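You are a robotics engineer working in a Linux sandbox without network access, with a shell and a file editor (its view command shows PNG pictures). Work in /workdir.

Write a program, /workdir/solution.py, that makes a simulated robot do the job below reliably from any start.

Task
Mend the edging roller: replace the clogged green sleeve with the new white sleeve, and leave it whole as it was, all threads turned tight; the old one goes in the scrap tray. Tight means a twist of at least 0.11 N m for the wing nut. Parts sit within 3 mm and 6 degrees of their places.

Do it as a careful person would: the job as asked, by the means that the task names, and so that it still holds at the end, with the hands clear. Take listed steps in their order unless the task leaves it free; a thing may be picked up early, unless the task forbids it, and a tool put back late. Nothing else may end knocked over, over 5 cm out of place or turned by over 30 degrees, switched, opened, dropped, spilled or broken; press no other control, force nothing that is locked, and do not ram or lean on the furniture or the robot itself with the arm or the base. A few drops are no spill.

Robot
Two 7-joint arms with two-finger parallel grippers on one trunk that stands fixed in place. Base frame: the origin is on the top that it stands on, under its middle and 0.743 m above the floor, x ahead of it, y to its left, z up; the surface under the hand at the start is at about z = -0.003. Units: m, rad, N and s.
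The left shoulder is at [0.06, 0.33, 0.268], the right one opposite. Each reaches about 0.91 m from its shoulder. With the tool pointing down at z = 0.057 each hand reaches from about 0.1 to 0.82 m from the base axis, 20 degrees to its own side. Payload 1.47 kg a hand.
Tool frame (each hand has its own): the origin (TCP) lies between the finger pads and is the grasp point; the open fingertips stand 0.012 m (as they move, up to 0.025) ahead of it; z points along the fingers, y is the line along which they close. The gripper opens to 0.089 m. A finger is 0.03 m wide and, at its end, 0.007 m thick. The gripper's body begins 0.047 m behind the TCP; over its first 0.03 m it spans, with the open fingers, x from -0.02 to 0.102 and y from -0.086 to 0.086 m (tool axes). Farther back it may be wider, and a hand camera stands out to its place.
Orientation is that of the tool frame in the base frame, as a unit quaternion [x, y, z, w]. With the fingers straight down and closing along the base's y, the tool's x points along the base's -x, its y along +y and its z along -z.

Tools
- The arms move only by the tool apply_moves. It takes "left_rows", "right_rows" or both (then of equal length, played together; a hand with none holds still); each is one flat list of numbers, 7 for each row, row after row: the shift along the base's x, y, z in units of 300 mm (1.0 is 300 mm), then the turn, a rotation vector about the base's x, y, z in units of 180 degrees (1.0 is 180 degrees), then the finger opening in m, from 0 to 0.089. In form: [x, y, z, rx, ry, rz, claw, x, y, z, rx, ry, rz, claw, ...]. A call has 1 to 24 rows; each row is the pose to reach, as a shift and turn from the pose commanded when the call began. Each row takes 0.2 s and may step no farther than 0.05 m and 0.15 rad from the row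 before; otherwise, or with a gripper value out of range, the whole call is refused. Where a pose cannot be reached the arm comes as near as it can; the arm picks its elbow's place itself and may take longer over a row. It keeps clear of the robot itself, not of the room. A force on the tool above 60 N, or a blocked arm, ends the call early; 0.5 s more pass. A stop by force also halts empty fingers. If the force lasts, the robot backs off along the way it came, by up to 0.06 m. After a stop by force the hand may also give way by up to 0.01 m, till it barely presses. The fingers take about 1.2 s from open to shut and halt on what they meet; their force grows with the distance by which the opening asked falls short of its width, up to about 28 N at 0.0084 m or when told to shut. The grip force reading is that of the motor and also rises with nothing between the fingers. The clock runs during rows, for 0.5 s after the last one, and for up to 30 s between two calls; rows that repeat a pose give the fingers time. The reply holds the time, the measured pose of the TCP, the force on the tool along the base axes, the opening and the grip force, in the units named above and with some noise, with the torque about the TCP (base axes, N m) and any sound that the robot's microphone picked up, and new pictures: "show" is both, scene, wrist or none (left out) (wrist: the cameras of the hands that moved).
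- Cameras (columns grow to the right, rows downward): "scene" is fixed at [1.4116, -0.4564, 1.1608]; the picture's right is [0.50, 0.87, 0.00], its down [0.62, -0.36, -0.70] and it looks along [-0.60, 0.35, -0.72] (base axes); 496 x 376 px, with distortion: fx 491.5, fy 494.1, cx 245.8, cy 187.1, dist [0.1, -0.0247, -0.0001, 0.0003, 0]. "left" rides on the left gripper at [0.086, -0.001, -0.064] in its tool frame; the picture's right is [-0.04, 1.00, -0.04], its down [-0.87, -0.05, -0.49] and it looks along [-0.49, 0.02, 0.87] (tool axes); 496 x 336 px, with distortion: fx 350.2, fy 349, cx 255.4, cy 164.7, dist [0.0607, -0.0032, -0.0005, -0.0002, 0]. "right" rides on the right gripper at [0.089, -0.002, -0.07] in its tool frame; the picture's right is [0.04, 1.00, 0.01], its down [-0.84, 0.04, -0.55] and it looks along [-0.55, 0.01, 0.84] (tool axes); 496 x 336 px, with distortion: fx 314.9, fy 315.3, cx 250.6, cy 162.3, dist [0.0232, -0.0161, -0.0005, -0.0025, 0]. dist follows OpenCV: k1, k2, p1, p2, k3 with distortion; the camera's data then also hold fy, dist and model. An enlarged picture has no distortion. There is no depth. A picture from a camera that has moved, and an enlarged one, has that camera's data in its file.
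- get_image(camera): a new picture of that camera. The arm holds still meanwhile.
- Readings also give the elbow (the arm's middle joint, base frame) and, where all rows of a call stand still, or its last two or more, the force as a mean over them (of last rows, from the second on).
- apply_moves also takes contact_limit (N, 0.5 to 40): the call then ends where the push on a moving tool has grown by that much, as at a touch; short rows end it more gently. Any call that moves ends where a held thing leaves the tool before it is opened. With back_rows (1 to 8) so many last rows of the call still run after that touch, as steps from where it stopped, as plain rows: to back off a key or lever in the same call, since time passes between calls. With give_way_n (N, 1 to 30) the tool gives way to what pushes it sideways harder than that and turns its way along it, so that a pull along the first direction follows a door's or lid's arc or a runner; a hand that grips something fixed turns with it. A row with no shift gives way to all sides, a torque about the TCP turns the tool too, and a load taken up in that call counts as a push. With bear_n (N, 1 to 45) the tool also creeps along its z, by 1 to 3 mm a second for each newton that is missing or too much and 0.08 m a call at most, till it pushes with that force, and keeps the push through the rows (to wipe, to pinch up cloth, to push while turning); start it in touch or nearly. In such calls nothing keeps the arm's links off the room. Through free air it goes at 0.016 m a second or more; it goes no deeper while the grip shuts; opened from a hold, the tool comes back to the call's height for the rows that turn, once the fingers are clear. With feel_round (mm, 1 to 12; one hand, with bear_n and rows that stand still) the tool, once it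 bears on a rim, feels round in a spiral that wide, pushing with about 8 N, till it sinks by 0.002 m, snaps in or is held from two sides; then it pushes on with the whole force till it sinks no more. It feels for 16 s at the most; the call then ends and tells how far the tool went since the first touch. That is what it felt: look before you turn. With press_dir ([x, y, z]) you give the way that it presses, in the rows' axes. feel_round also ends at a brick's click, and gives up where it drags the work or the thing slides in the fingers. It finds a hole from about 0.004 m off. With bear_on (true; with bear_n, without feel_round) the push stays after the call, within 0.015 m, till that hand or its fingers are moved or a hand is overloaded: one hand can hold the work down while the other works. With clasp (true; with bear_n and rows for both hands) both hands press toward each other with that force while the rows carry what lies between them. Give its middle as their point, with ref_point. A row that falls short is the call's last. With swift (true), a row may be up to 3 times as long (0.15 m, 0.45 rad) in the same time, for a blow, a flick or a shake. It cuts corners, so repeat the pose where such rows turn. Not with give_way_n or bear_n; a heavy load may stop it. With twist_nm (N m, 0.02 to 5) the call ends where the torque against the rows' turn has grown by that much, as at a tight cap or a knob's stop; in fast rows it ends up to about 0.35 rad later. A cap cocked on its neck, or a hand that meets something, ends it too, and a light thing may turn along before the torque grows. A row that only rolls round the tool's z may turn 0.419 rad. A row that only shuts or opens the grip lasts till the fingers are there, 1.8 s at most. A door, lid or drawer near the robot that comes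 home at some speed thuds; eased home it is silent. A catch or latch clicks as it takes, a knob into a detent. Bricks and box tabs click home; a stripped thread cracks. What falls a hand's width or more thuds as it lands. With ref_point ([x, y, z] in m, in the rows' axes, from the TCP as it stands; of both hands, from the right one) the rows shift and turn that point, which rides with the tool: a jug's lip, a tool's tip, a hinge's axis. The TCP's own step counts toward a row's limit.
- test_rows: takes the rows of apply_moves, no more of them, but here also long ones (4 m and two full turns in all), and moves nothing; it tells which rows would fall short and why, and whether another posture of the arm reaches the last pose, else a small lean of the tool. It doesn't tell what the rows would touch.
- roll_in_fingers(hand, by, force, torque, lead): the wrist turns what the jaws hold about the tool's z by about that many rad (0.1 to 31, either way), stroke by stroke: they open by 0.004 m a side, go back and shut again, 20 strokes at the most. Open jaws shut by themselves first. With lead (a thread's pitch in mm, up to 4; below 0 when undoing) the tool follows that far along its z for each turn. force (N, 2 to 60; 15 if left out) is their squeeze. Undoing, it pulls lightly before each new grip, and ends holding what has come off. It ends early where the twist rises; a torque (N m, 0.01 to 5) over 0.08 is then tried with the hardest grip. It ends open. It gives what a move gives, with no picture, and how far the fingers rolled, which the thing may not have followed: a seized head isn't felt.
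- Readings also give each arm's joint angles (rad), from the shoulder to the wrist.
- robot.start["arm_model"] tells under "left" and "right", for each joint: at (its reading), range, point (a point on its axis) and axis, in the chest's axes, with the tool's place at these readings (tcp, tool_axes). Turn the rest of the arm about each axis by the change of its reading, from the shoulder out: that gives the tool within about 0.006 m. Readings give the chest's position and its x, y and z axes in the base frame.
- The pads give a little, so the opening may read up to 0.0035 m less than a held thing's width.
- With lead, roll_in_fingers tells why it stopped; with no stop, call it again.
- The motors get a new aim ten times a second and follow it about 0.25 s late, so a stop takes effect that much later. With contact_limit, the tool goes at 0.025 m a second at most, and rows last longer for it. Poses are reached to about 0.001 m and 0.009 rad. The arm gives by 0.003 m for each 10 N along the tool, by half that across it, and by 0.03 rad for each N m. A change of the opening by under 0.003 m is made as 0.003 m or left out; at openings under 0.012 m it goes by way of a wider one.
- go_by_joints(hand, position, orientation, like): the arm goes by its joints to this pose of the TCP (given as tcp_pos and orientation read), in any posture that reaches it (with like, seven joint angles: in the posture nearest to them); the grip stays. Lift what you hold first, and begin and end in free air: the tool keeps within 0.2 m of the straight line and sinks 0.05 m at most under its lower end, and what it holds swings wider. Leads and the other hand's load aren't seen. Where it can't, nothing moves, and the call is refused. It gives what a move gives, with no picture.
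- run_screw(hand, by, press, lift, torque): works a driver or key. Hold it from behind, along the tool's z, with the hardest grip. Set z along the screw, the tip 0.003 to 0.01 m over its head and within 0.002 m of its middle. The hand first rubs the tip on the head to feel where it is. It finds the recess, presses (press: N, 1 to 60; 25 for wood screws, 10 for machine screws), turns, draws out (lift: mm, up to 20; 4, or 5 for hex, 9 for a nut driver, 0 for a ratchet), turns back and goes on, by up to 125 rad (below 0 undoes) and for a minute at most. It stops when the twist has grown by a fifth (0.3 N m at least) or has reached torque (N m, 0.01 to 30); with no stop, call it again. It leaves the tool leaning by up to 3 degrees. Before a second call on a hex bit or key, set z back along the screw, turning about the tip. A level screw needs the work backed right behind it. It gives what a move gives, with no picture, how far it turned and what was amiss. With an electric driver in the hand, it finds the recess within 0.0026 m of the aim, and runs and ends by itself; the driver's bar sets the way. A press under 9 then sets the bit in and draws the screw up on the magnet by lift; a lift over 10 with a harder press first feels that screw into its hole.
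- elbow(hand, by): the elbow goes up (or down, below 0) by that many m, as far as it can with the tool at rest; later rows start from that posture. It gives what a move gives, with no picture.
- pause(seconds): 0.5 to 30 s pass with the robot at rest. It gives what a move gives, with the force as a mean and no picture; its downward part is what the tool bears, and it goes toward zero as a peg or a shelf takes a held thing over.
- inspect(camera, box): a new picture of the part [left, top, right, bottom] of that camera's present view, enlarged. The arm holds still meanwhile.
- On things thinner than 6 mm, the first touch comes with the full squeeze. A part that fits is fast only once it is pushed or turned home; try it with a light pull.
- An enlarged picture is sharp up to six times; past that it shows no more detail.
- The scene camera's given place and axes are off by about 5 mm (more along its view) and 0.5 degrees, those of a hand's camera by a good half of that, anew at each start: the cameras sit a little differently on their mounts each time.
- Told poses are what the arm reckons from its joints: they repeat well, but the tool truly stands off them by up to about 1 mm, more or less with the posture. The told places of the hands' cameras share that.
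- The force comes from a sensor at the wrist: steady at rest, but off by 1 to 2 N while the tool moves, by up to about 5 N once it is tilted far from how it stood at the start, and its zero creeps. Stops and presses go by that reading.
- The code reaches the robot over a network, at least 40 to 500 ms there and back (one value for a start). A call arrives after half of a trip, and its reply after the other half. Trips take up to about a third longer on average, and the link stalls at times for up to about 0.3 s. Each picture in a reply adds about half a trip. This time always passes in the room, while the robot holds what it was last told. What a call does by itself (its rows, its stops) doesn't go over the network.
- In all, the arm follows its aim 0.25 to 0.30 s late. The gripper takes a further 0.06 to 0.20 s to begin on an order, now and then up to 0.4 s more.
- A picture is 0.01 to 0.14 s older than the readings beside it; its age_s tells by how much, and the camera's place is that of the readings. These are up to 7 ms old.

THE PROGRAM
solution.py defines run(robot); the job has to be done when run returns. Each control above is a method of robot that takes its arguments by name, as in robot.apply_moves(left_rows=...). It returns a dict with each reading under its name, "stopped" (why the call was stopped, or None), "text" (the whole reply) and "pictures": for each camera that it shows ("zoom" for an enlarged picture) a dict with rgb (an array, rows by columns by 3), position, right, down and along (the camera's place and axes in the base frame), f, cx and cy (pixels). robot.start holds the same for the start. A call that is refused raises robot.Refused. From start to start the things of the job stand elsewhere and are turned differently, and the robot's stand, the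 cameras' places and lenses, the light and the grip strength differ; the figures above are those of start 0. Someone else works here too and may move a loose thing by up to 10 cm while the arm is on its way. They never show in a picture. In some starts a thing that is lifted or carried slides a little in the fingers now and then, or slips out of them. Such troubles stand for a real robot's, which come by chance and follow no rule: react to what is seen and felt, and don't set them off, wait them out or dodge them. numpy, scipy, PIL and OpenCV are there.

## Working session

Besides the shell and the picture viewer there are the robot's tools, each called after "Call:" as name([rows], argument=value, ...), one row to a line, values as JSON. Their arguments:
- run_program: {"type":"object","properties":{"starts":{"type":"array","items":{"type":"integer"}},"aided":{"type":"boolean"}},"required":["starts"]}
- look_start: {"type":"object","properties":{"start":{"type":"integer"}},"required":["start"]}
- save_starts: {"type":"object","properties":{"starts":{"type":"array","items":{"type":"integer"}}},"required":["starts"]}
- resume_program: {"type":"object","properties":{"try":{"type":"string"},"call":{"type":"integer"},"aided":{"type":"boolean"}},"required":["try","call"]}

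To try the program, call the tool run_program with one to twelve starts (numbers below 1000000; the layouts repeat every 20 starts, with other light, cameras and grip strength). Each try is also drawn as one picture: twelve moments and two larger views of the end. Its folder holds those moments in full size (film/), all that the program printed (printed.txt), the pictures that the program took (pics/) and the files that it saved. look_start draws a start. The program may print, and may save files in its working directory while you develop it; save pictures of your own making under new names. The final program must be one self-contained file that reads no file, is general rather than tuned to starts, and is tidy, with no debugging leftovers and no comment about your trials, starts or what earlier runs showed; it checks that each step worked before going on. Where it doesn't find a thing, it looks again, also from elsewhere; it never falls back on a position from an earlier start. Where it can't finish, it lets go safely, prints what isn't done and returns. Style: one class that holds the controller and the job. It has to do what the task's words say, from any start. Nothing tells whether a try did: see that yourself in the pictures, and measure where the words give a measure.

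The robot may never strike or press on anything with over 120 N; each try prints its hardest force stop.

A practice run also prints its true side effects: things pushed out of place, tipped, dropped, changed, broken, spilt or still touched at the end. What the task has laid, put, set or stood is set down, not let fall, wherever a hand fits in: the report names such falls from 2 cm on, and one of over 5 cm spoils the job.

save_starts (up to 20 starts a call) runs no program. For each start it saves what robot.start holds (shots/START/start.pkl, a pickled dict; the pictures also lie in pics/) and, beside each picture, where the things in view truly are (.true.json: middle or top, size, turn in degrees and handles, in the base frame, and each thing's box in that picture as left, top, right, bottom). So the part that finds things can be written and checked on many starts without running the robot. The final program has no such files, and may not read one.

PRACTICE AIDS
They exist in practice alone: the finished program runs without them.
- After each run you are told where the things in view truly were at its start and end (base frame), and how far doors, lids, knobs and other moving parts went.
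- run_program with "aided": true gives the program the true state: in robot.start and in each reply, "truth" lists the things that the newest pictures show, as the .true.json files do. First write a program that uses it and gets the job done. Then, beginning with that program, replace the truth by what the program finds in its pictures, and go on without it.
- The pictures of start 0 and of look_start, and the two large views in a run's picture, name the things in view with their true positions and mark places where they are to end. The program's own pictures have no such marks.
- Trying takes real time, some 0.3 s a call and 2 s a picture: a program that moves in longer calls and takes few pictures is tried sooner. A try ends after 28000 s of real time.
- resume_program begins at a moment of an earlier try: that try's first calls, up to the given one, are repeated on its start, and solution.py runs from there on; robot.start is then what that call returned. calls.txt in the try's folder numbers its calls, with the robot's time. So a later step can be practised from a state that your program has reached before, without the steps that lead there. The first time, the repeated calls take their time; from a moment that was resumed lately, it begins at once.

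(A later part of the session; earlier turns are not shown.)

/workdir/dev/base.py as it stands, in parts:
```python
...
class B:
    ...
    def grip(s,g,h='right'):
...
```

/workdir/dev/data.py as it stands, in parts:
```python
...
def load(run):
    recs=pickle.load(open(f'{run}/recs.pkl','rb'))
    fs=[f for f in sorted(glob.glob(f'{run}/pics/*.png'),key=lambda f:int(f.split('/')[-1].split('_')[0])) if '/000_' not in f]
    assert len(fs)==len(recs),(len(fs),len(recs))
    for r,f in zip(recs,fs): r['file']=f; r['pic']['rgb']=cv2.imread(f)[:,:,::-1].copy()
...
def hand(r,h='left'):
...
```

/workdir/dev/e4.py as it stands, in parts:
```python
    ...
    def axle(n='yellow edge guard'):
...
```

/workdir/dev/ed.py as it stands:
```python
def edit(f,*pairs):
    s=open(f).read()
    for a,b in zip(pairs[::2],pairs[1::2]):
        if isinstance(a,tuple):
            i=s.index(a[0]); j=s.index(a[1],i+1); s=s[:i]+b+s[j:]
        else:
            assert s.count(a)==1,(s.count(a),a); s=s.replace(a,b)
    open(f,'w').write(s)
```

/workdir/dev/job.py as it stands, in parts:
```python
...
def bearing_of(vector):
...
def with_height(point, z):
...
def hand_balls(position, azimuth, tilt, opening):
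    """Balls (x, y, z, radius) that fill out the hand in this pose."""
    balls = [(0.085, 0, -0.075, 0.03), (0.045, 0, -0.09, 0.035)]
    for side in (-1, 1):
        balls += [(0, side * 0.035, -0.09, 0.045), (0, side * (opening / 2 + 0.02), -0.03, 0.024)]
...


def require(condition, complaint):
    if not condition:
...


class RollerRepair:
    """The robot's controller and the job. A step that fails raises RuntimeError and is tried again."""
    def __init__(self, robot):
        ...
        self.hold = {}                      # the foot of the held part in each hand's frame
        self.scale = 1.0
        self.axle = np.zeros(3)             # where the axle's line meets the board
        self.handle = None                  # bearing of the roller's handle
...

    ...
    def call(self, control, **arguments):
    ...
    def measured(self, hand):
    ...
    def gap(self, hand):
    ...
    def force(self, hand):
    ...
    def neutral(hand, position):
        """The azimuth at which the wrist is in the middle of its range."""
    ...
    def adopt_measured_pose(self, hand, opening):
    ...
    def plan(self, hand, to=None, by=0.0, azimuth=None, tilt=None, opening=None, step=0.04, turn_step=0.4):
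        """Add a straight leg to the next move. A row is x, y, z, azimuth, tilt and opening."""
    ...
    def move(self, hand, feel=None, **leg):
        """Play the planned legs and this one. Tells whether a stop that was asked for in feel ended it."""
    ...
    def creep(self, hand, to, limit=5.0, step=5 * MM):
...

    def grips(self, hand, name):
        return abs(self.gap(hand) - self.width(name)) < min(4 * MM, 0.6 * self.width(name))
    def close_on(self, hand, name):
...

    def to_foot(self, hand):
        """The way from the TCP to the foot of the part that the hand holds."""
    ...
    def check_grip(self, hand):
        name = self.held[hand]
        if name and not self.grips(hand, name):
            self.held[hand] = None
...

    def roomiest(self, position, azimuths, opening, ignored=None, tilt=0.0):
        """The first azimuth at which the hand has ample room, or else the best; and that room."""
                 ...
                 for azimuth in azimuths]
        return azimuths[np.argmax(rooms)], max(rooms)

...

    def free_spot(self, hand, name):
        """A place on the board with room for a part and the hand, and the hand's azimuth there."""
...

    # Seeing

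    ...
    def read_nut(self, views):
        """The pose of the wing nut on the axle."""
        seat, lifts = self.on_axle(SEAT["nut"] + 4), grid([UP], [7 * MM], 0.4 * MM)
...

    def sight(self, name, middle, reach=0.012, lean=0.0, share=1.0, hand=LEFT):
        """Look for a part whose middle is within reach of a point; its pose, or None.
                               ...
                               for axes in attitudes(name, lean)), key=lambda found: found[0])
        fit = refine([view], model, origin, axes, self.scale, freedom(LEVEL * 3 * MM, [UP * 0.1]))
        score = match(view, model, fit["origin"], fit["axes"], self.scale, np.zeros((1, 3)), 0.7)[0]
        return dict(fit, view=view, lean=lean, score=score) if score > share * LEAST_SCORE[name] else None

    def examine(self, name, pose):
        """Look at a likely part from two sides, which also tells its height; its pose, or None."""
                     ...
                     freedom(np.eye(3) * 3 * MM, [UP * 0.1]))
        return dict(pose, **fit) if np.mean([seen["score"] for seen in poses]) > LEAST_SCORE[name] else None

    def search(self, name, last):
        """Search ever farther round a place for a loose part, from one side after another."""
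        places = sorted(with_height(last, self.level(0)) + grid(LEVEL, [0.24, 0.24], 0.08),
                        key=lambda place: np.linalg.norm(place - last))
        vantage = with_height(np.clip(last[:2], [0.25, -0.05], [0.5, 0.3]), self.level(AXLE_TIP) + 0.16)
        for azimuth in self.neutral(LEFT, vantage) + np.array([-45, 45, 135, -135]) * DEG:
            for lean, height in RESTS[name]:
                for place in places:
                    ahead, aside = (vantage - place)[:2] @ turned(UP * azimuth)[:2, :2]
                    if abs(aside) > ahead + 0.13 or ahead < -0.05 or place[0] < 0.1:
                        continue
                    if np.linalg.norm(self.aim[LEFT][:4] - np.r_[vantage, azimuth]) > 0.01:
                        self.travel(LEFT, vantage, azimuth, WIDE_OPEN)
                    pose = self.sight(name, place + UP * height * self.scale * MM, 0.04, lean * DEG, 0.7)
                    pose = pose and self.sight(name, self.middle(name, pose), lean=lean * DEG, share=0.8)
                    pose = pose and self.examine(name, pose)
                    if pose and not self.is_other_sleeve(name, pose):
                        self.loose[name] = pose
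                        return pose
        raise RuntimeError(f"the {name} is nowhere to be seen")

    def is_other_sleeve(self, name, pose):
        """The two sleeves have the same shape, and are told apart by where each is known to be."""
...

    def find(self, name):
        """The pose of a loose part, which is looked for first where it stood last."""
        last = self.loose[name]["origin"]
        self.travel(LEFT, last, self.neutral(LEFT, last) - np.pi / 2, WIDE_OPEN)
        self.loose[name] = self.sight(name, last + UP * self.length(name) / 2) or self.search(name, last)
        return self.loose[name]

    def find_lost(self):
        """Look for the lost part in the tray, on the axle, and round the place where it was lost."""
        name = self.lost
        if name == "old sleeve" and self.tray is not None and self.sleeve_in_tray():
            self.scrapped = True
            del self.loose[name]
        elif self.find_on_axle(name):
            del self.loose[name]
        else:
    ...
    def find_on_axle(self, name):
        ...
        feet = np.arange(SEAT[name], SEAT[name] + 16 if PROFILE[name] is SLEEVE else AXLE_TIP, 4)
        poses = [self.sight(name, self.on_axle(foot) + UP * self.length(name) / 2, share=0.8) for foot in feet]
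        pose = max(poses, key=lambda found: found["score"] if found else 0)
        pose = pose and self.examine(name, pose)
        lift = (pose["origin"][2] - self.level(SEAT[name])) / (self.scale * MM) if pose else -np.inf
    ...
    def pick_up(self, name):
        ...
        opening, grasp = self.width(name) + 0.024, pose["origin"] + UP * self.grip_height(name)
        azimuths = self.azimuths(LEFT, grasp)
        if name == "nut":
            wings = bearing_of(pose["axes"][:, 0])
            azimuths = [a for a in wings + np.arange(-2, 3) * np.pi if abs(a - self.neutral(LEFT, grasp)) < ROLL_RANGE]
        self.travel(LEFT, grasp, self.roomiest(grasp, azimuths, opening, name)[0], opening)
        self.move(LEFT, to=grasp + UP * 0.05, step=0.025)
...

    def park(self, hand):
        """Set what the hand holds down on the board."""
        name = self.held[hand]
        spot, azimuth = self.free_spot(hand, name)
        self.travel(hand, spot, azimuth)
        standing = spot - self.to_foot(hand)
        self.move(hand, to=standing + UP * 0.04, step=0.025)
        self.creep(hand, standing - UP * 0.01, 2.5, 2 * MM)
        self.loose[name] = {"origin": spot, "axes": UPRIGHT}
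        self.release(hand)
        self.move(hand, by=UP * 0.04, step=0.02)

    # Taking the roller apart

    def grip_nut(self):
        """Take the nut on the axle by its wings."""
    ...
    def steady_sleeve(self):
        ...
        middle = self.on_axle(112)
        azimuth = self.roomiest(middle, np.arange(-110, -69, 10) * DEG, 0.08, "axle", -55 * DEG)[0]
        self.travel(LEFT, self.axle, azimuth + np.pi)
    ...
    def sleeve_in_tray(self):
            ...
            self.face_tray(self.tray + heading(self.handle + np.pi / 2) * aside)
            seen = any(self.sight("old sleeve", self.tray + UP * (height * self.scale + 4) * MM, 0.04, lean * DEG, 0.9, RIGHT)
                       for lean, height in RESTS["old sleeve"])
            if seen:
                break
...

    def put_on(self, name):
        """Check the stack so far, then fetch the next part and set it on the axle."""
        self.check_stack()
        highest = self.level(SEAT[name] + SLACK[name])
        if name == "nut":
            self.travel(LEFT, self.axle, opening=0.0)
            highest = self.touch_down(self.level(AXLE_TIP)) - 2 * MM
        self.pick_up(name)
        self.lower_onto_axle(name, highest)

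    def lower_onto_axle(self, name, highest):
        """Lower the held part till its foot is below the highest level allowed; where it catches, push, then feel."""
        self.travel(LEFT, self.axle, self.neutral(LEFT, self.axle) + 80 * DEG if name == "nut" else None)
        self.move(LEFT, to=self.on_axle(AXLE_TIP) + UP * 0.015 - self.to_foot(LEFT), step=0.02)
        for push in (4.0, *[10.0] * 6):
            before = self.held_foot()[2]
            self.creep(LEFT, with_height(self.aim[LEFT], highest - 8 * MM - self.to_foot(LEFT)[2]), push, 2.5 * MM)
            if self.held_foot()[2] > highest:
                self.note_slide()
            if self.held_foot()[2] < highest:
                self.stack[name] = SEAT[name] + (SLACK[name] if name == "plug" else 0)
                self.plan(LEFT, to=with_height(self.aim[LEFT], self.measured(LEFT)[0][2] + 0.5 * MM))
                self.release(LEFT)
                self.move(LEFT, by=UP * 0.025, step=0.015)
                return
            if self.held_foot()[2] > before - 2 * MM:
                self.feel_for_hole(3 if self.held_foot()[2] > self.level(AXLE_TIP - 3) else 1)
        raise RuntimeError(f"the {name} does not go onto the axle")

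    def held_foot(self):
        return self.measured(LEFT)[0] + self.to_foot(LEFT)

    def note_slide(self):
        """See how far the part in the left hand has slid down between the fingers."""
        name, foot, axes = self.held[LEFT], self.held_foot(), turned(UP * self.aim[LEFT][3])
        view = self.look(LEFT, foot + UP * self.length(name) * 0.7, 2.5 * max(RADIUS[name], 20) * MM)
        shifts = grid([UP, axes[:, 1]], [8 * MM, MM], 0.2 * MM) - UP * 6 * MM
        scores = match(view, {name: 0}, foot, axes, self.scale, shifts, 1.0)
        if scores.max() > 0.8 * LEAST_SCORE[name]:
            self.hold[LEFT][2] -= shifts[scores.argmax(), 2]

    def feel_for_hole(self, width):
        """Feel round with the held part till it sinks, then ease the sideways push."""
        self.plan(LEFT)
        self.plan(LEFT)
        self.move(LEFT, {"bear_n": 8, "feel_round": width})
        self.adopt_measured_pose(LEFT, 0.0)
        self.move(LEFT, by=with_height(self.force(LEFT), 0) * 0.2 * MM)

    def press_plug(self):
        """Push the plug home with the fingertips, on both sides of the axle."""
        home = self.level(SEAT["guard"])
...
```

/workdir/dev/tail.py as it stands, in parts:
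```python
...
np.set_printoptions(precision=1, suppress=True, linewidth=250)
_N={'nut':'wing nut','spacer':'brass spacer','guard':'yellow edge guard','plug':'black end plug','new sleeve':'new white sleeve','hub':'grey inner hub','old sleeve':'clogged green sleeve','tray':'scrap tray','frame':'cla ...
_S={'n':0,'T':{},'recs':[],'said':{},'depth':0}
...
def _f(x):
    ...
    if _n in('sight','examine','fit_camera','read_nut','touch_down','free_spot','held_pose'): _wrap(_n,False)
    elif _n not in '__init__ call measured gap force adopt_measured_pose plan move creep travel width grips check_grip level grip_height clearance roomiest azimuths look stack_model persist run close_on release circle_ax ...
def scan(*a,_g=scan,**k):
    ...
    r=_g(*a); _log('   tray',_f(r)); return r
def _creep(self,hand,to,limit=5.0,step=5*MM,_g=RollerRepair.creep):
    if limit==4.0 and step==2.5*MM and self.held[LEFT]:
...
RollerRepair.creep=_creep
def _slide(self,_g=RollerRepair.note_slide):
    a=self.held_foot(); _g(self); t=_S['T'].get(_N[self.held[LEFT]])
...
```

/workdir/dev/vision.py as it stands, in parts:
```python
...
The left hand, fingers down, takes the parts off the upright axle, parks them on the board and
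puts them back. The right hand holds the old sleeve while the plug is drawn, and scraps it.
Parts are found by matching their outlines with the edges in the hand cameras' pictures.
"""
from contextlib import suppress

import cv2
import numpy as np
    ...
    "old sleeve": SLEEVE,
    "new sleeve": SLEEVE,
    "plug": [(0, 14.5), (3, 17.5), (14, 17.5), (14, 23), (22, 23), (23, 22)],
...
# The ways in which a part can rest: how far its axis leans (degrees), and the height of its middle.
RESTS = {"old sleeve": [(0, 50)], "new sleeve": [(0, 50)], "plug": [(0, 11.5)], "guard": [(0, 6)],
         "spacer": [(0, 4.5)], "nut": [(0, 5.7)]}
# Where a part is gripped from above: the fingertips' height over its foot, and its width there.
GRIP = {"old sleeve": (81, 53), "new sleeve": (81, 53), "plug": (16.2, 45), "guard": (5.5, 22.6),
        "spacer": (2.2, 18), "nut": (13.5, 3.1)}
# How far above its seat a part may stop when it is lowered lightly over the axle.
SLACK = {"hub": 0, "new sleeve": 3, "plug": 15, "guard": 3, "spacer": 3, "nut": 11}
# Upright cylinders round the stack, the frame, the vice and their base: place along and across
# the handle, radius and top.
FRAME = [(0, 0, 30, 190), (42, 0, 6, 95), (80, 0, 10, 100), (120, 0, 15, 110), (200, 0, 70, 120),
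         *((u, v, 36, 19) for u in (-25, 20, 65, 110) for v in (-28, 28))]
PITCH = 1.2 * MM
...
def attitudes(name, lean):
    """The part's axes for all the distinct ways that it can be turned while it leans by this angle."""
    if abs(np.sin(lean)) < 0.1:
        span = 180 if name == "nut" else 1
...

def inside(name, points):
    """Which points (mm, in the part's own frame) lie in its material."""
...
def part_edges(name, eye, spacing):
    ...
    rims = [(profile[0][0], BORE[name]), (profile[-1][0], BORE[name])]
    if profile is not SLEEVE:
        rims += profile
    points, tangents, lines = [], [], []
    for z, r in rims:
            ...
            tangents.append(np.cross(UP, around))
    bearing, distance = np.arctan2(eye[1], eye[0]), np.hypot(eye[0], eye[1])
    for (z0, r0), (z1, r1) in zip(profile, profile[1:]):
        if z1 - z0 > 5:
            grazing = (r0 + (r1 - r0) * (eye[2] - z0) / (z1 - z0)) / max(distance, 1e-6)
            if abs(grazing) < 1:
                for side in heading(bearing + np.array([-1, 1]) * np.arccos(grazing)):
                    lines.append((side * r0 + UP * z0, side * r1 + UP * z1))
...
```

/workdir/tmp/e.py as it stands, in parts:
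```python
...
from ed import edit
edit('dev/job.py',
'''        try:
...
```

View /workdir/tmp/m.png

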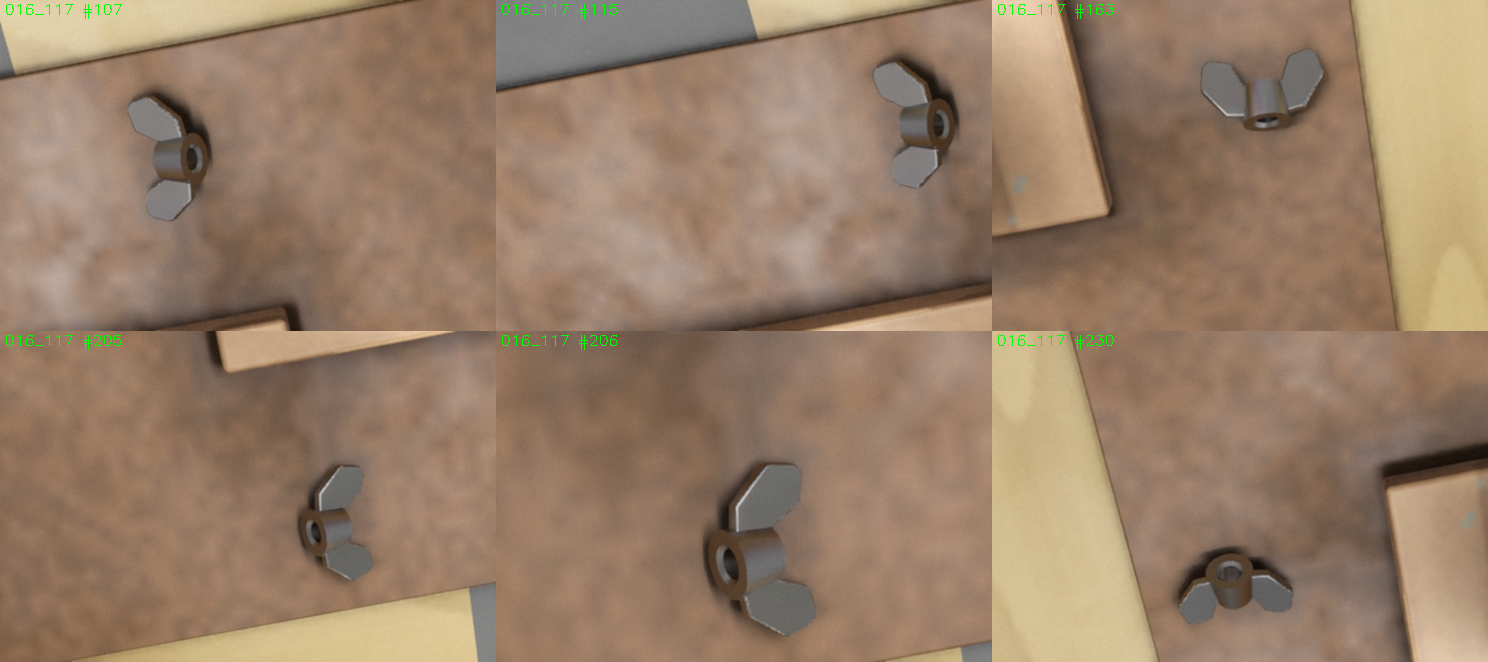

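```bash
cd /workdir && python3 - <<'E'
import sys; sys.path.insert(0,'dev')
from ed import edit
edit('dev/job.py',
('    def put_on(self','    def held_foot'),'''    def put_on(self, name):
        """Check the stack so far, then fetch the next part and set it on the axle."""
        self.check_stack()
        require(self.start_nut() if name == "nut" else self.slip_on(name), f"the {name} does not go onto the axle")
        self.stack[name] = SEAT[name] + (SLACK[name] if name == "plug" else 0)
        self.plan(LEFT, to=with_height(self.aim[LEFT], self.measured(LEFT)[0][2] + 0.5 * MM))
        self.release(LEFT)
        self.move(LEFT, by=UP * 0.025, step=0.015)

    def bring(self, name, azimuth=None):
        """Fetch a part and hold it just above the axle."""
        self.pick_up(name)
        self.travel(LEFT, self.axle, azimuth)
        self.move(LEFT, to=self.on_axle(AXLE_TIP) + UP * 0.015 - self.to_foot(LEFT), step=0.02)

    def lower(self, highest, push):
        """Lower the held part till it bears or is well below a level, and tell whether it got below."""
        self.creep(LEFT, with_height(self.aim[LEFT], highest - 8 * MM - self.to_foot(LEFT)[2]), push, 2.5 * MM)
        return self.held_foot()[2] < highest

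    def slip_on(self, name):
        """Lower a part over the axle, feeling round wherever a push gains nothing; tell whether it is seated."""
        self.bring(name)
        highest, stalled = self.level(SEAT[name] + SLACK[name]), False
        for push in (4.0, *[10.0] * 7):
            before = self.held_foot()[2]
            if stalled:
                self.feel_for_hole(3 if before > self.level(AXLE_TIP - 6) else 1)
            elif not self.lower(highest, push):
                self.note_slide()
            if self.held_foot()[2] < highest:
                return True
            stalled = not stalled and self.held_foot()[2] > before - 2 * MM
        return False

    def start_nut(self):
        """Set the nut on the end of the thread, and tell whether it went over the axle's tip."""
        self.travel(LEFT, self.axle, opening=0.0)
        tip = self.touch_down(self.level(AXLE_TIP))
        self.bring("nut", self.neutral(LEFT, self.axle) + 80 * DEG)
        return self.lower(tip - 2 * MM, 4.0) or self.lower(tip - 2 * MM, 10.0) or self.feel_for_hole(3)

''',
('    def feel_for_hole','    def press_plug'),'''    def feel_for_hole(self, width):
        """Feel round with the held part, then ease the sideways push; tell whether the axle holds it."""
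        self.plan(LEFT)
        self.plan(LEFT)
        found = self.move(LEFT, {"bear_n": 8, "feel_round": width}) and "two sides" in self.reading["text"]
        self.adopt_measured_pose(LEFT, 0.0)
        self.move(LEFT, by=with_height(self.force(LEFT), 0) * 0.2 * MM)
        return found

''')
E
sed -i 's/lower_onto_axle/bring/' dev/t20.py
cat > dev/state.py <<'E'
"""state.py RUN_START CALL -> prints python that restores the job's state from the last picture record before CALL"""
import sys,pickle,re,numpy as np
run='runs/'+sys.argv[1].replace('_','_start'); n=int(sys.argv[2])
r=[r for r in pickle.load(open(run+'/recs.pkl','rb')) if r['n']<=n][-1]
T=r['truth']; N={'nut':'wing nut','spacer':'brass spacer','guard':'yellow edge guard','plug':'black end plug','new sleeve':'new white sleeve','old sleeve':'clogged green sleeve'}
loose={k:T[v]['centre'][:2] for k,v in N.items() if k not in r['stack'] and v in T}
yaw=(T.get('clamped roller frame') or T.get('repair board'))['yaw']
print(f'''
def _restore(job):
    job.axle=np.array({r['axle'].tolist()}); job.scale={float(r['scale'])}; job.handle={yaw}*DEG; job.calibrated=True
    job.lens_error[LEFT]=np.array({r['err']['left'].tolist()})
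    job.stack={{k:SEAT[k] for k in {r['stack']}}}
    job.loose={{k:dict(origin=with_height(v,job.level(0)),axes=UPRIGHT) for k,v in {loose}.items()}}
def _job(robot):
    robot.start["pictures"]={{h:robot.get_image(camera=h)["pictures"][h] for h in (LEFT,RIGHT)}}
    job=RollerRepair(robot); _restore(job); return job
def run(robot):
    job=_job(robot)
    try: _test(job)
    except Exception: print(traceback.format_exc()[-600:])
    pickle.dump(_S['recs'],open('recs.pkl','wb'))
''')
E
sed -i "s/    assert len(fs)==len(recs),(len(fs),len(recs))/    fs=fs[len(fs)-len(recs):]/" dev/data.py
cat > dev/e5.py <<'E'
def _test(job):
    job.stack.pop('nut',None)
    spot=np.array([0.27,-0.02,job.level(0)])
    job.travel(LEFT,spot,job.neutral(LEFT,spot),0.037)
    for off in (-110,110):
      az=job.neutral(LEFT,spot)+off*DEG
      spot=np.array([0.27,-0.03,job.level(0)]) if off>0 else np.array([0.25,0.1,job.level(0)])
      az=job.neutral(LEFT,spot)+(110 if off>0 else -60)*DEG
      job.travel(LEFT,spot,az,0.037)
      job.move(LEFT,tilt=80*DEG); print('J',job.reading['left_joint angles'],az/DEG)
      job.move(LEFT,to=spot+UP*0.1)
      for t in (88,82,76):
        job.move(LEFT,to=spot+UP*0.07,tilt=t*DEG)
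        job.creep(LEFT,spot,2.5,2*MM)
        print(t,(job.measured(LEFT)[0]-spot)*1000,job.force(LEFT),job.reading['left_wrist_torque'],job.reading['left_joint angles'],job.reading['stopped'])
        if t==82: job.call('get_image',camera='scene')
      job.move(LEFT,to=spot+UP*0.24); job.move(LEFT,tilt=0.0)
E
cat > rs.sh <<'E'
cd /workdir; (cat dev/vision.py dev/job.py dev/tail.py; python3 dev/state.py $1 $2; cat $3) > solution.py; python3 -c "import solution"
E
chmod +x rs.sh; ./rs.sh 016_117 97 dev/e5.py; sed -n 96,100p runs/016_start117/calls.txt | cut -c1-80
```

```text
96 181.9 s apply_moves
97 183.3 s apply_moves
98 184.4 s go_by_joints
99 185.8 s go_by_joints
100 186.8 s apply_moves
```

```bash
cd /workdir && cat > dev/e5.py <<'E'
def _test(job):
    job.stack.pop('nut',None)
    for xy,off in (((0.25,0.08),-60),((0.27,-0.07),-140)):
      spot=with_height(xy,job.level(0)); az=job.neutral(LEFT,spot)+off*DEG
      job.travel(LEFT,spot,az,0.037)
      job.move(LEFT,tilt=80*DEG); print('J',job.reading['left_joint angles'],az/DEG)
      job.move(LEFT,to=spot+UP*0.14)
      for t in (76,82,88):
        job.move(LEFT,tilt=t*DEG)
        job.creep(LEFT,spot,2.5,2*MM)
        print(t,(job.measured(LEFT)[0]-spot)*1000,job.force(LEFT),job.reading['left_wrist_torque'],job.reading['left_joint angles'],job.reading['stopped'])
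        if t==82: job.call('inspect',camera='scene',box=[60,20,340,230])
        job.move(LEFT,by=UP*0.05)
      job.move(LEFT,to=spot+UP*0.24); job.move(LEFT,tilt=0.0)
E
./rs.sh 016_117 97 dev/e5.py
```

```text
(no output)
```

Call:
resume_program(try="016_start117", call=97, aided=true)

```text
start 117: the program ran to its end; ended at 264 s after 36 calls; force stops 0; side effects: roller nut was dropped, not set down; picture: runs/017_start117/film.png
truly, at the start (base frame, m): new white sleeve middle [0.406, 0.145, 0.056], turned -35.0 degrees; yellow edge guard middle [0.424, 0.044, 0.162], turned 3.0 degrees; brass spacer middle [0.424, 0.044, 0.173], turned 3.0 degrees; wing nut middle [0.424, 0.044, 0.189], turned 3.0 degrees; clogged green sleeve middle [0.424, 0.044, 0.095], turned 3.0 degrees; roller scrap top [0.751, 0.062, 0.009], turned 3.0 degrees; repair board middle [0.461, 0.046, 0.002], turned 3.0 degrees; clamped roller frame middle [0.526, 0.049, 0.097], turned 3.0 degrees
truly, at the end (base frame, m): new white sleeve middle [0.407, 0.145, 0.056], turned -35.0 degrees; yellow edge guard middle [0.424, 0.044, 0.162], turned 3.0 degrees; brass spacer middle [0.424, 0.044, 0.172], turned 3.0 degrees; wing nut middle [0.406, -0.068, 0.012], turned -90.0 degrees; clogged green sleeve middle [0.424, 0.044, 0.095], turned 3.0 degrees; roller scrap top [0.752, 0.062, 0.009], turned 3.0 degrees; repair board middle [0.462, 0.046, 0.002], turned 3.0 degrees; clamped roller frame middle [0.527, 0.05, 0.097], turned 3.0 degrees
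J [1.278, -0.822, -1.143, 2.826, 0.798, 1.033, -2.15] -112.76516601842533
76 [-0.2  0.3 34.2] [-0.9 -0.2  1. ] [0.07, -0.1, 0.08] [2.107, -0.92, -2.131, 2.704, 0.702, 0.67, -2.677] stopped in row 8 (left hand): the force on the tool changed by as much as was asked; the commanded pose now lies on the row's line, as far along as the tool got
82 [ 0.   0.4 43.1] [-0.7 -0.1  1.7] [0.13, -0.12, 0.07] [2.093, -0.976, -2.175, 2.672, 0.668, 0.752, -2.686] stopped in row 22 (left hand): the force on the tool changed by as much as was asked; the commanded pose now lies on the row's line, as far along as the tool got
88 [-0.5  0.1 52.1] [-0.8 -0.3  1.9] [0.16, -0.13, 0.08] [2.077, -1.044, -2.215, 2.637, 0.63, 0.831, -2.69] stopped in row 23 (left hand): the force on the tool changed by as much as was asked; the commanded pose now lies on the row's line, as far along as the tool got
J [0.714, 1.023, 0.162, 0.859, 0.635, 2.489, -2.393] -202.300527191945
76 [-0.2  0.3 33.5] [-0.2 -0.1  2.2] [-0.16, -0.31, -0.02] [0.761, 1.316, 0.12, 0.855, 0.436, 2.187, -2.653] stopped in row 8 (left hand): the force on the tool changed by as much as was asked; the commanded pose now lies on the row's line, as far along as the tool got
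82 [ 0.6 -0.3 42.8] [0.3 0.2 2.6] [-0.18, -0.37, 0.04] [0.737, 1.468, 0.19, 0.627, 0.464, 2.346, -2.555] stopped in row 21 (left hand): the force on the tool changed by as much as was asked; the commanded pose now lies on the row's line, as far along as the tool got
88 [-5.6 -7.4 88.6] [-0.1  0.1  2.1] [-0.16, -0.31, 0.01] [0.731, 1.459, 0.23, 0.581, 0.545, 2.449, -2.443] stopped in row 15 (left hand): the arm was blocked (forearm on something outside); the commanded pose is now the measured one
```

```bash
cd /workdir
python3 - <<'E'
import sys; sys.path.insert(0,'dev')
from ed import edit
edit('dev/vision.py',
('RESTS = {','# Where a part is gripped from above'),'''RESTS = {"old sleeve": {0: 50, 90: 27}, "new sleeve": {0: 50, 90: 27}, "plug": {0: 11.5}, "guard": {0: 6},
         "spacer": {0: 4.5, 90: 8.8}, "nut": {0: 5.7, 120: 8}}
''',
'''# How far above its seat''','''# Where a part is gripped when it lies on its side: the place along its axis, and its width there.
SIDE_GRIP = {"old sleeve": (75, 53), "new sleeve": (75, 53), "spacer": (17, 18), "nut": (12.4, 36)}
# How far above its seat''',
'''# Upright cylinders round the stack, the frame, the vice and their base: place along and across
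# the handle, radius and top.
FRAME = [(0, 0, 30, 190), (42, 0, 6, 95), (80, 0, 10, 100), (120, 0, 15, 110), (200, 0, 70, 120),
         *((u, v, 36, 19) for u in (-25, 20, 65, 110) for v in (-28, 28))]''',
'''# Upright cylinders round the stack, the frame, the vice, their base and the leaflet: place along
# and across the handle, radius and top.
FRAME = [(0, 0, 30, 190), (42, 0, 6, 95), (80, 0, 10, 100), (120, 0, 15, 110), (200, 0, 70, 120),
         *((u, v, 36, 19) for u in (-25, 20, 65, 110) for v in (-28, 28)), (220, 300, 120, 280)]''',
'''    if profile is not SLEEVE:
        rims += profile
''','''    bearing, distance = np.arctan2(eye[1], eye[0]), np.hypot(eye[0], eye[1])
    if profile is not SLEEVE:
        rims += profile
    elif abs(eye[2] - 50) < distance:
        rims += profile[::3]
''',
'''    bearing, distance = np.arctan2(eye[1], eye[0]), np.hypot(eye[0], eye[1])
    for (z0''','''    for (z0''',
('    if abs(np.sin(lean)) < 0.1:','def inside'),'''    span = (360 if lean else 180) if name == "nut" else (180 if lean else 1)
    return [turned(UP * yaw * DEG) @ turned([lean * DEG, 0, 0]) for yaw in range(0, span, 4)]


''')
edit('dev/job.py',
'''    balls = [(0.085, 0, -0.075, 0.03), (0.045, 0, -0.09, 0.035)]
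''','''    balls = [(0.085, 0, -0.075, 0.03), (0.045, 0, -0.09, 0.035), *((0, 0, -z, 0.055) for z in (0.13, 0.2, 0.27))]
''',
('    def grips(self','    def to_foot'),'''    def close_on(self, hand, name, grip=GRIP):
        self.grip_width[hand] = grip[name][1] * self.scale * MM
        self.move(hand, opening=0.0)
        require(self.grips(hand), f"the fingers missed the {name}")

    def grips(self, hand):
        return abs(self.gap(hand) - self.grip_width[hand]) < min(4 * MM, 0.6 * self.grip_width[hand])

    def take(self, hand, name, foot, grip=GRIP):
        """Grip a part whose foot is at this place; from now on it rides with the hand."""
        self.close_on(hand, name, grip)
        self.held[hand] = name
        self.hold[hand] = (foot - self.measured(hand)[0]) @ self.aim_axes[hand] * [1, 0, 1]
        self.loose.pop(name, None)
        self.stack.pop(name, None)

''',
'''        if name and not self.grips(hand, name):''','''        if name and not self.grips(hand):''',
'''        self.scale = 1.0
''','''        self.grip_width = {}
        self.scale = 1.0
''',
('    def free_spot(self','    # Seeing'),'''    def free_spot(self, hand, name, tilt=0.0):
        """A place on the board with room for a part and the hand, and the hand's azimuth there.

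        A tilted hand comes from the left, so that its arm stays away from the roller.
        """
        choices = []
        for across in (-0.1, 0.1, -0.035, 0.035):
            for along in np.arange(-0.03, -0.25, -0.01):
                spot = self.axle + heading(self.handle) * along + heading(self.handle + np.pi / 2) * across
                if spot[0] > (0.24 if tilt else 0.17):
                    grasp, opening = spot + UP * self.grip_height(name), self.width(name) + 0.02
                    azimuths = np.array([-105, -120]) * DEG if tilt else self.azimuths(hand, spot)[::2]
                    azimuth, room = self.roomiest(grasp, azimuths, opening, tilts=[-0.4 * tilt, 0.0, tilt] if tilt else [0.0])
                    own = self.clearance(np.array([[*spot, RADIUS[name] * self.scale * MM]]))
                    choices.append((min(room, own), spot, azimuth))
        return max(choices, key=lambda choice: choice[0])[1:]

''',
('    def roomiest(self','        return azimuths[np'),'''    def roomiest(self, position, azimuths, opening, ignored=None, tilts=(0.0,)):
        """The first azimuth at which the hand has ample room, or else the best; and that room."""
        hands = [np.vstack([hand_balls(position, azimuth, tilt, opening) for tilt in tilts]) for azimuth in azimuths]
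        rooms = [min(self.clearance(balls, ignored), AMPLE) for balls in hands]
''',
'"axle", -55 * DEG)[0]','"axle", [-55 * DEG])[0]',
'reach=0.012, lean=0.0,','reach=0.012, lean=0,',
'''freedom(LEVEL * 3 * MM, [UP * 0.1]))
        score = match(view, model, fit["origin"], fit["axes"], self.scale,''','''freedom(LEVEL * 3 * MM, [UP * 0.1], 0.002))
        score = match(view, model, fit["origin"], fit["axes"], fit["scale"],''',
'''    def examine(self''','''    def sight_resting(self, name, place, reach=0.012, share=1.0, hand=LEFT):
        """Look for a part that stands or lies within reach of a place; its likeliest pose, or None."""
        return likeliest(self.sight(name, place + UP * height * self.scale * MM, reach, lean, share, hand)
                         for lean, height in RESTS[name].items())

    def examine(self''',
'''        return dict(pose, **fit) if np.mean''','''        raised = self.middle(name, fit)[2] - self.level(RESTS[name][pose["lean"]])
        if abs(raised) < 2.5 * MM:
            fit["origin"][2] -= raised
        return dict(pose, **fit) if np.mean''',
('    def search(self','    def is_other_sleeve'),'''    def search(self, name, last):
        """Search round a place for a loose part from one side after another, first near it and then farther."""
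        last = with_height(last, self.level(0))
        vantage = with_height(np.clip(last[:2], [0.25, -0.05], [0.5, 0.3]), self.level(AXLE_TIP) + 0.16)
        for reach, turn in product((0.08, 0.24), (-135, -45, 45, 135)):
            azimuth = self.neutral(LEFT, vantage) + turn * DEG
            for place in sorted(last + grid(LEVEL, [reach] * 2, 0.08), key=lambda near: np.linalg.norm(near - last)):
                ahead, aside = (vantage - place)[:2] @ turned(UP * azimuth)[:2, :2]
                if abs(aside) > ahead + 0.13 or ahead < -0.05 or place[0] < 0.06:
                    continue
                if np.linalg.norm(self.aim[LEFT][:4] - np.r_[vantage, azimuth]) > 0.01:
                    self.travel(LEFT, vantage, azimuth, WIDE_OPEN)
                pose = self.sight_resting(name, place, 0.04, 0.7)
                pose = pose and self.sight(name, self.middle(name, pose), lean=pose["lean"], share=0.9)
                pose = pose and not self.is_other_sleeve(name, pose) and self.examine(name, pose)
                if pose and not self.is_other_sleeve(name, pose):
                    self.loose[name] = pose
                    return pose
        raise RuntimeError(f"the {name} is nowhere to be seen")

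''',
('    def find(self','    def find_lost'),'''    def find(self, name):
        """The pose of a loose part, which is looked for first where it stood last; a fallen one is stood up."""
        for _ in range(4):
            last = self.loose[name]["origin"]
            self.travel(LEFT, last, self.neutral(LEFT, last) - np.pi / 2, WIDE_OPEN)
            pose = self.sight_resting(name, last)
            if not pose or pose["lean"]:
                pose = self.search(name, last)
            if not pose["lean"]:
                self.loose[name] = pose
                return pose
            self.stand_up(name, pose)
        raise RuntimeError(f"the {name} does not stay upright")

''',
'''        poses = [self.sight(name, self.on_axle(foot) + UP * self.length(name) / 2, share=0.8) for foot in feet]
        pose = max(poses, key=lambda found: found["score"] if found else 0)
''','''        pose = likeliest(self.sight(name, self.on_axle(foot) + UP * self.length(name) / 2, share=0.8) for foot in feet)
''',
'''def require(condition''','''def likeliest(poses):
    return max(poses, key=lambda pose: pose["score"] if pose else 0)


def require(condition''',
('            seen = any(self.sight("old sleeve"','            if seen:'),'''            seen = self.sight_resting("old sleeve", self.tray + UP * 4 * MM, 0.04, 0.9, RIGHT)
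''',
'''    # Taking the roller apart
''','''    def stand_up(self, name, pose):
        """Take a fallen part across its axis and tip the hand over till the part can be stood on the board."""
        axis, middle = pose["axes"][:, 2], self.middle(name, pose)
        along, width = np.array(SIDE_GRIP[name]) * self.scale * MM
        azimuth = self.roomiest(middle + UP * 0.02, self.azimuths_along(axis, middle), width + 0.016, name)[0]
        if name != "nut":
            axis = heading(azimuth)
        point = middle + axis * (along - self.length(name) / 2)
        self.travel(LEFT, point, azimuth, width + 0.016)
        self.pinch(name, point)
        tilt = 90 * DEG if PROFILE[name] is SLEEVE else LOW_TILT
        spot, azimuth = self.free_spot(LEFT, name, tilt)
        self.travel(LEFT, spot + UP * 0.3, azimuth + self.aim[LEFT][3] - bearing_of(axis))
        if name == "nut":
            self.regrip_lying_nut(spot, azimuth)
        self.move(LEFT, to=spot + UP * 0.2, tilt=tilt)
        self.set_down(LEFT, spot + UP * along)
        self.loose[name]["origin"] = spot

    def pinch(self, name, point):
        """Grip a lying part at a point of its axis, as deep as the ground allows; a tilted hand uses its fingers' corners."""
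        axes, closed = self.aim_axes[LEFT], fingertip(SIDE_GRIP[name][1] * self.scale * MM)
        grasp = point - axes @ [11.5 * MM if self.aim[LEFT][4] else 0.0, 0.0, closed] - UP * 0.012
        self.creep(LEFT, grasp + UP * 0.025)
        if self.creep(LEFT, grasp, 2.5, 1.7 * MM):
            require(self.aim[LEFT][2] < grasp[2] + 0.014, f"the fingers met something on the way to the {name}")
            self.move(LEFT, by=UP * (closed - fingertip(self.gap(LEFT)) + 0.3 * MM))
        self.take(LEFT, name, point, SIDE_GRIP)

    def regrip_lying_nut(self, spot, azimuth):
        """The nut leans farther than the hand can tip over, so lay it down and take it with the hand tipped back."""
        self.set_down(LEFT, spot + UP * 5 * MM)
        self.plan(LEFT, by=UP * 0.03)
        self.travel(LEFT, spot, azimuth)
        self.move(LEFT, to=spot + UP * 0.08, tilt=-26 * DEG, step=0.025)
        self.pinch("nut", spot + UP * 5 * MM)
        self.plan(LEFT, by=UP * 0.04, step=0.015)

    # Taking the roller apart
''',
('        azimuths = self.azimuths(LEFT, grasp)\n','        self.travel(LEFT, grasp, self.roomiest'),
'''        azimuths = self.azimuths_along(pose["axes"][:, 0], grasp) if name == "nut" else self.azimuths(LEFT, grasp)
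''',
'''    def free_spot(self''','''    def azimuths_along(self, direction, position):
        """The azimuths that the left wrist allows at a place for closing the fingers across a direction."""
        return [azimuth for azimuth in bearing_of(direction) + np.arange(-2, 3) * np.pi
                if abs(azimuth - self.neutral(LEFT, position)) < ROLL_RANGE]

    def free_spot(self''',
('    def park(self','    def stand_up'),'''    def park(self, hand):
        """Take what the hand holds to a free place on the board."""
        spot, azimuth = self.free_spot(hand, self.held[hand])
        self.travel(hand, spot, azimuth)
        self.set_down(hand, spot)

    def set_down(self, hand, spot):
        standing = spot - self.to_foot(hand)
        self.move(hand, to=standing + UP * 0.04, step=0.025)
        self.creep(hand, standing - UP * 0.012, 2.5, 2 * MM)
        self.loose[self.held[hand]] = {"origin": spot, "axes": UPRIGHT}
        self.release(hand)
        self.move(hand, by=UP * 0.04, step=0.02)

''')
edit('dev/job.py','''        self.plan(LEFT, by=UP * 0.03)
        self.travel(LEFT, spot, azimuth)''','''        self.travel(LEFT, spot, azimuth)''')
edit('dev/vision.py','from contextlib import suppress\n','from contextlib import suppress\nfrom itertools import product\n')
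edit('dev/tail.py',"regrip_nut held_foot","regrip_nut sight_resting azimuths_along lower held_foot",
('def _creep(self','def _slide'),'')
E
cat > dev/e6.py <<'E'
def _test(job):
    job.stack.pop('nut',None); job.mark_lost('nut',job.aim[LEFT]); job.lost=None
    print(_f(job.find('nut')))
def _sd(self,hand,_g=RollerRepair.release):
    self.look(LEFT,self.aim[LEFT][:3]+self.aim_axes[LEFT][:,2]*0.02,0.06); _g(self,hand)
RollerRepair.release=_sd
E
./rs.sh 016_117 97 dev/e6.py
```

```text
(no output)
```

Call:
resume_program(try="016_start117", call=97, aided=true)

```text
start 117: the program ran to its end; ended at 222 s after 24 calls; force stops 0; side effects: roller nut is still touched; roller nut was dropped, not set down; picture: runs/018_start117/film.png
truly, at the start (base frame, m): new white sleeve middle [0.406, 0.145, 0.056], turned -35.0 degrees; yellow edge guard middle [0.424, 0.044, 0.162], turned 3.0 degrees; brass spacer middle [0.424, 0.044, 0.173], turned 3.0 degrees; wing nut middle [0.424, 0.044, 0.189], turned 3.0 degrees; clogged green sleeve middle [0.424, 0.044, 0.095], turned 3.0 degrees; roller scrap top [0.751, 0.062, 0.009], turned 3.0 degrees; repair board middle [0.461, 0.046, 0.002], turned 3.0 degrees; clamped roller frame middle [0.526, 0.049, 0.097], turned 3.0 degrees
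truly, at the end (base frame, m): new white sleeve middle [0.406, 0.145, 0.056], turned -35.0 degrees; yellow edge guard middle [0.423, 0.044, 0.162], turned 3.0 degrees; brass spacer middle [0.423, 0.044, 0.172], turned 3.0 degrees; wing nut middle [0.405, -0.067, 0.012], turned -90.0 degrees; clogged green sleeve middle [0.423, 0.044, 0.095], turned 3.0 degrees; roller scrap top [0.751, 0.062, 0.009], turned 3.0 degrees; repair board middle [0.461, 0.046, 0.002], turned 3.0 degrees; clamped roller frame middle [0.526, 0.05, 0.097], turned 3.0 degrees; scrap tray middle [0.751, 0.062, 0.019], turned 3.0 degrees
~~^^^^^
  File "solution.py", line 1338, in _test
    print(_f(job.find('nut')))
             ~~~~~~~~^^^^^^^
  File "solution.py", line 1291, in _w
    try: r=g(self,*a,**k)
           ~^^^^^^^^^^^^^
  File "solution.py", line 822, in find
    self.stand_up(name, pose)
    ~~~~~~~~~~~~~^^^^^^^^^^^^
  File "solution.py", line 1291, in _w
    try: r=g(self,*a,**k)
           ~^^^^^^^^^^^^^
  File "solution.py", line 894, in stand_up
    tilt = 90 * DEG if PROFILE[name] is SLEEVE else LOW_TILT
                                                    ^^^^^^^^
NameError: name 'LOW_TILT' is not defined
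```

```bash
cd /workdir && ls && wc -l dev/vision.py dev/job.py dev/tail.py && cat mk.sh rs.sh dev/e6.py
```

```text
__pycache__
dev
lg.sh
mk.sh
mont.py
pics
rs.sh
runs
short.sh
shots
solution.py
start0
tmp
  332 dev/vision.py
  916 dev/job.py
   72 dev/tail.py
 1320 total
cd /workdir; cat dev/vision.py dev/job.py dev/tail.py > solution.py; python3 -c "import solution"
cd /workdir; (cat dev/vision.py dev/job.py dev/tail.py; python3 dev/state.py $1 $2; cat $3) > solution.py; python3 -c "import solution"
def _test(job):
    job.stack.pop('nut',None); job.mark_lost('nut',job.aim[LEFT]); job.lost=None
    print(_f(job.find('nut')))
def _sd(self,hand,_g=RollerRepair.release):
    self.look(LEFT,self.aim[LEFT][:3]+self.aim_axes[LEFT][:,2]*0.02,0.06); _g(self,hand)
RollerRepair.release=_sd
```

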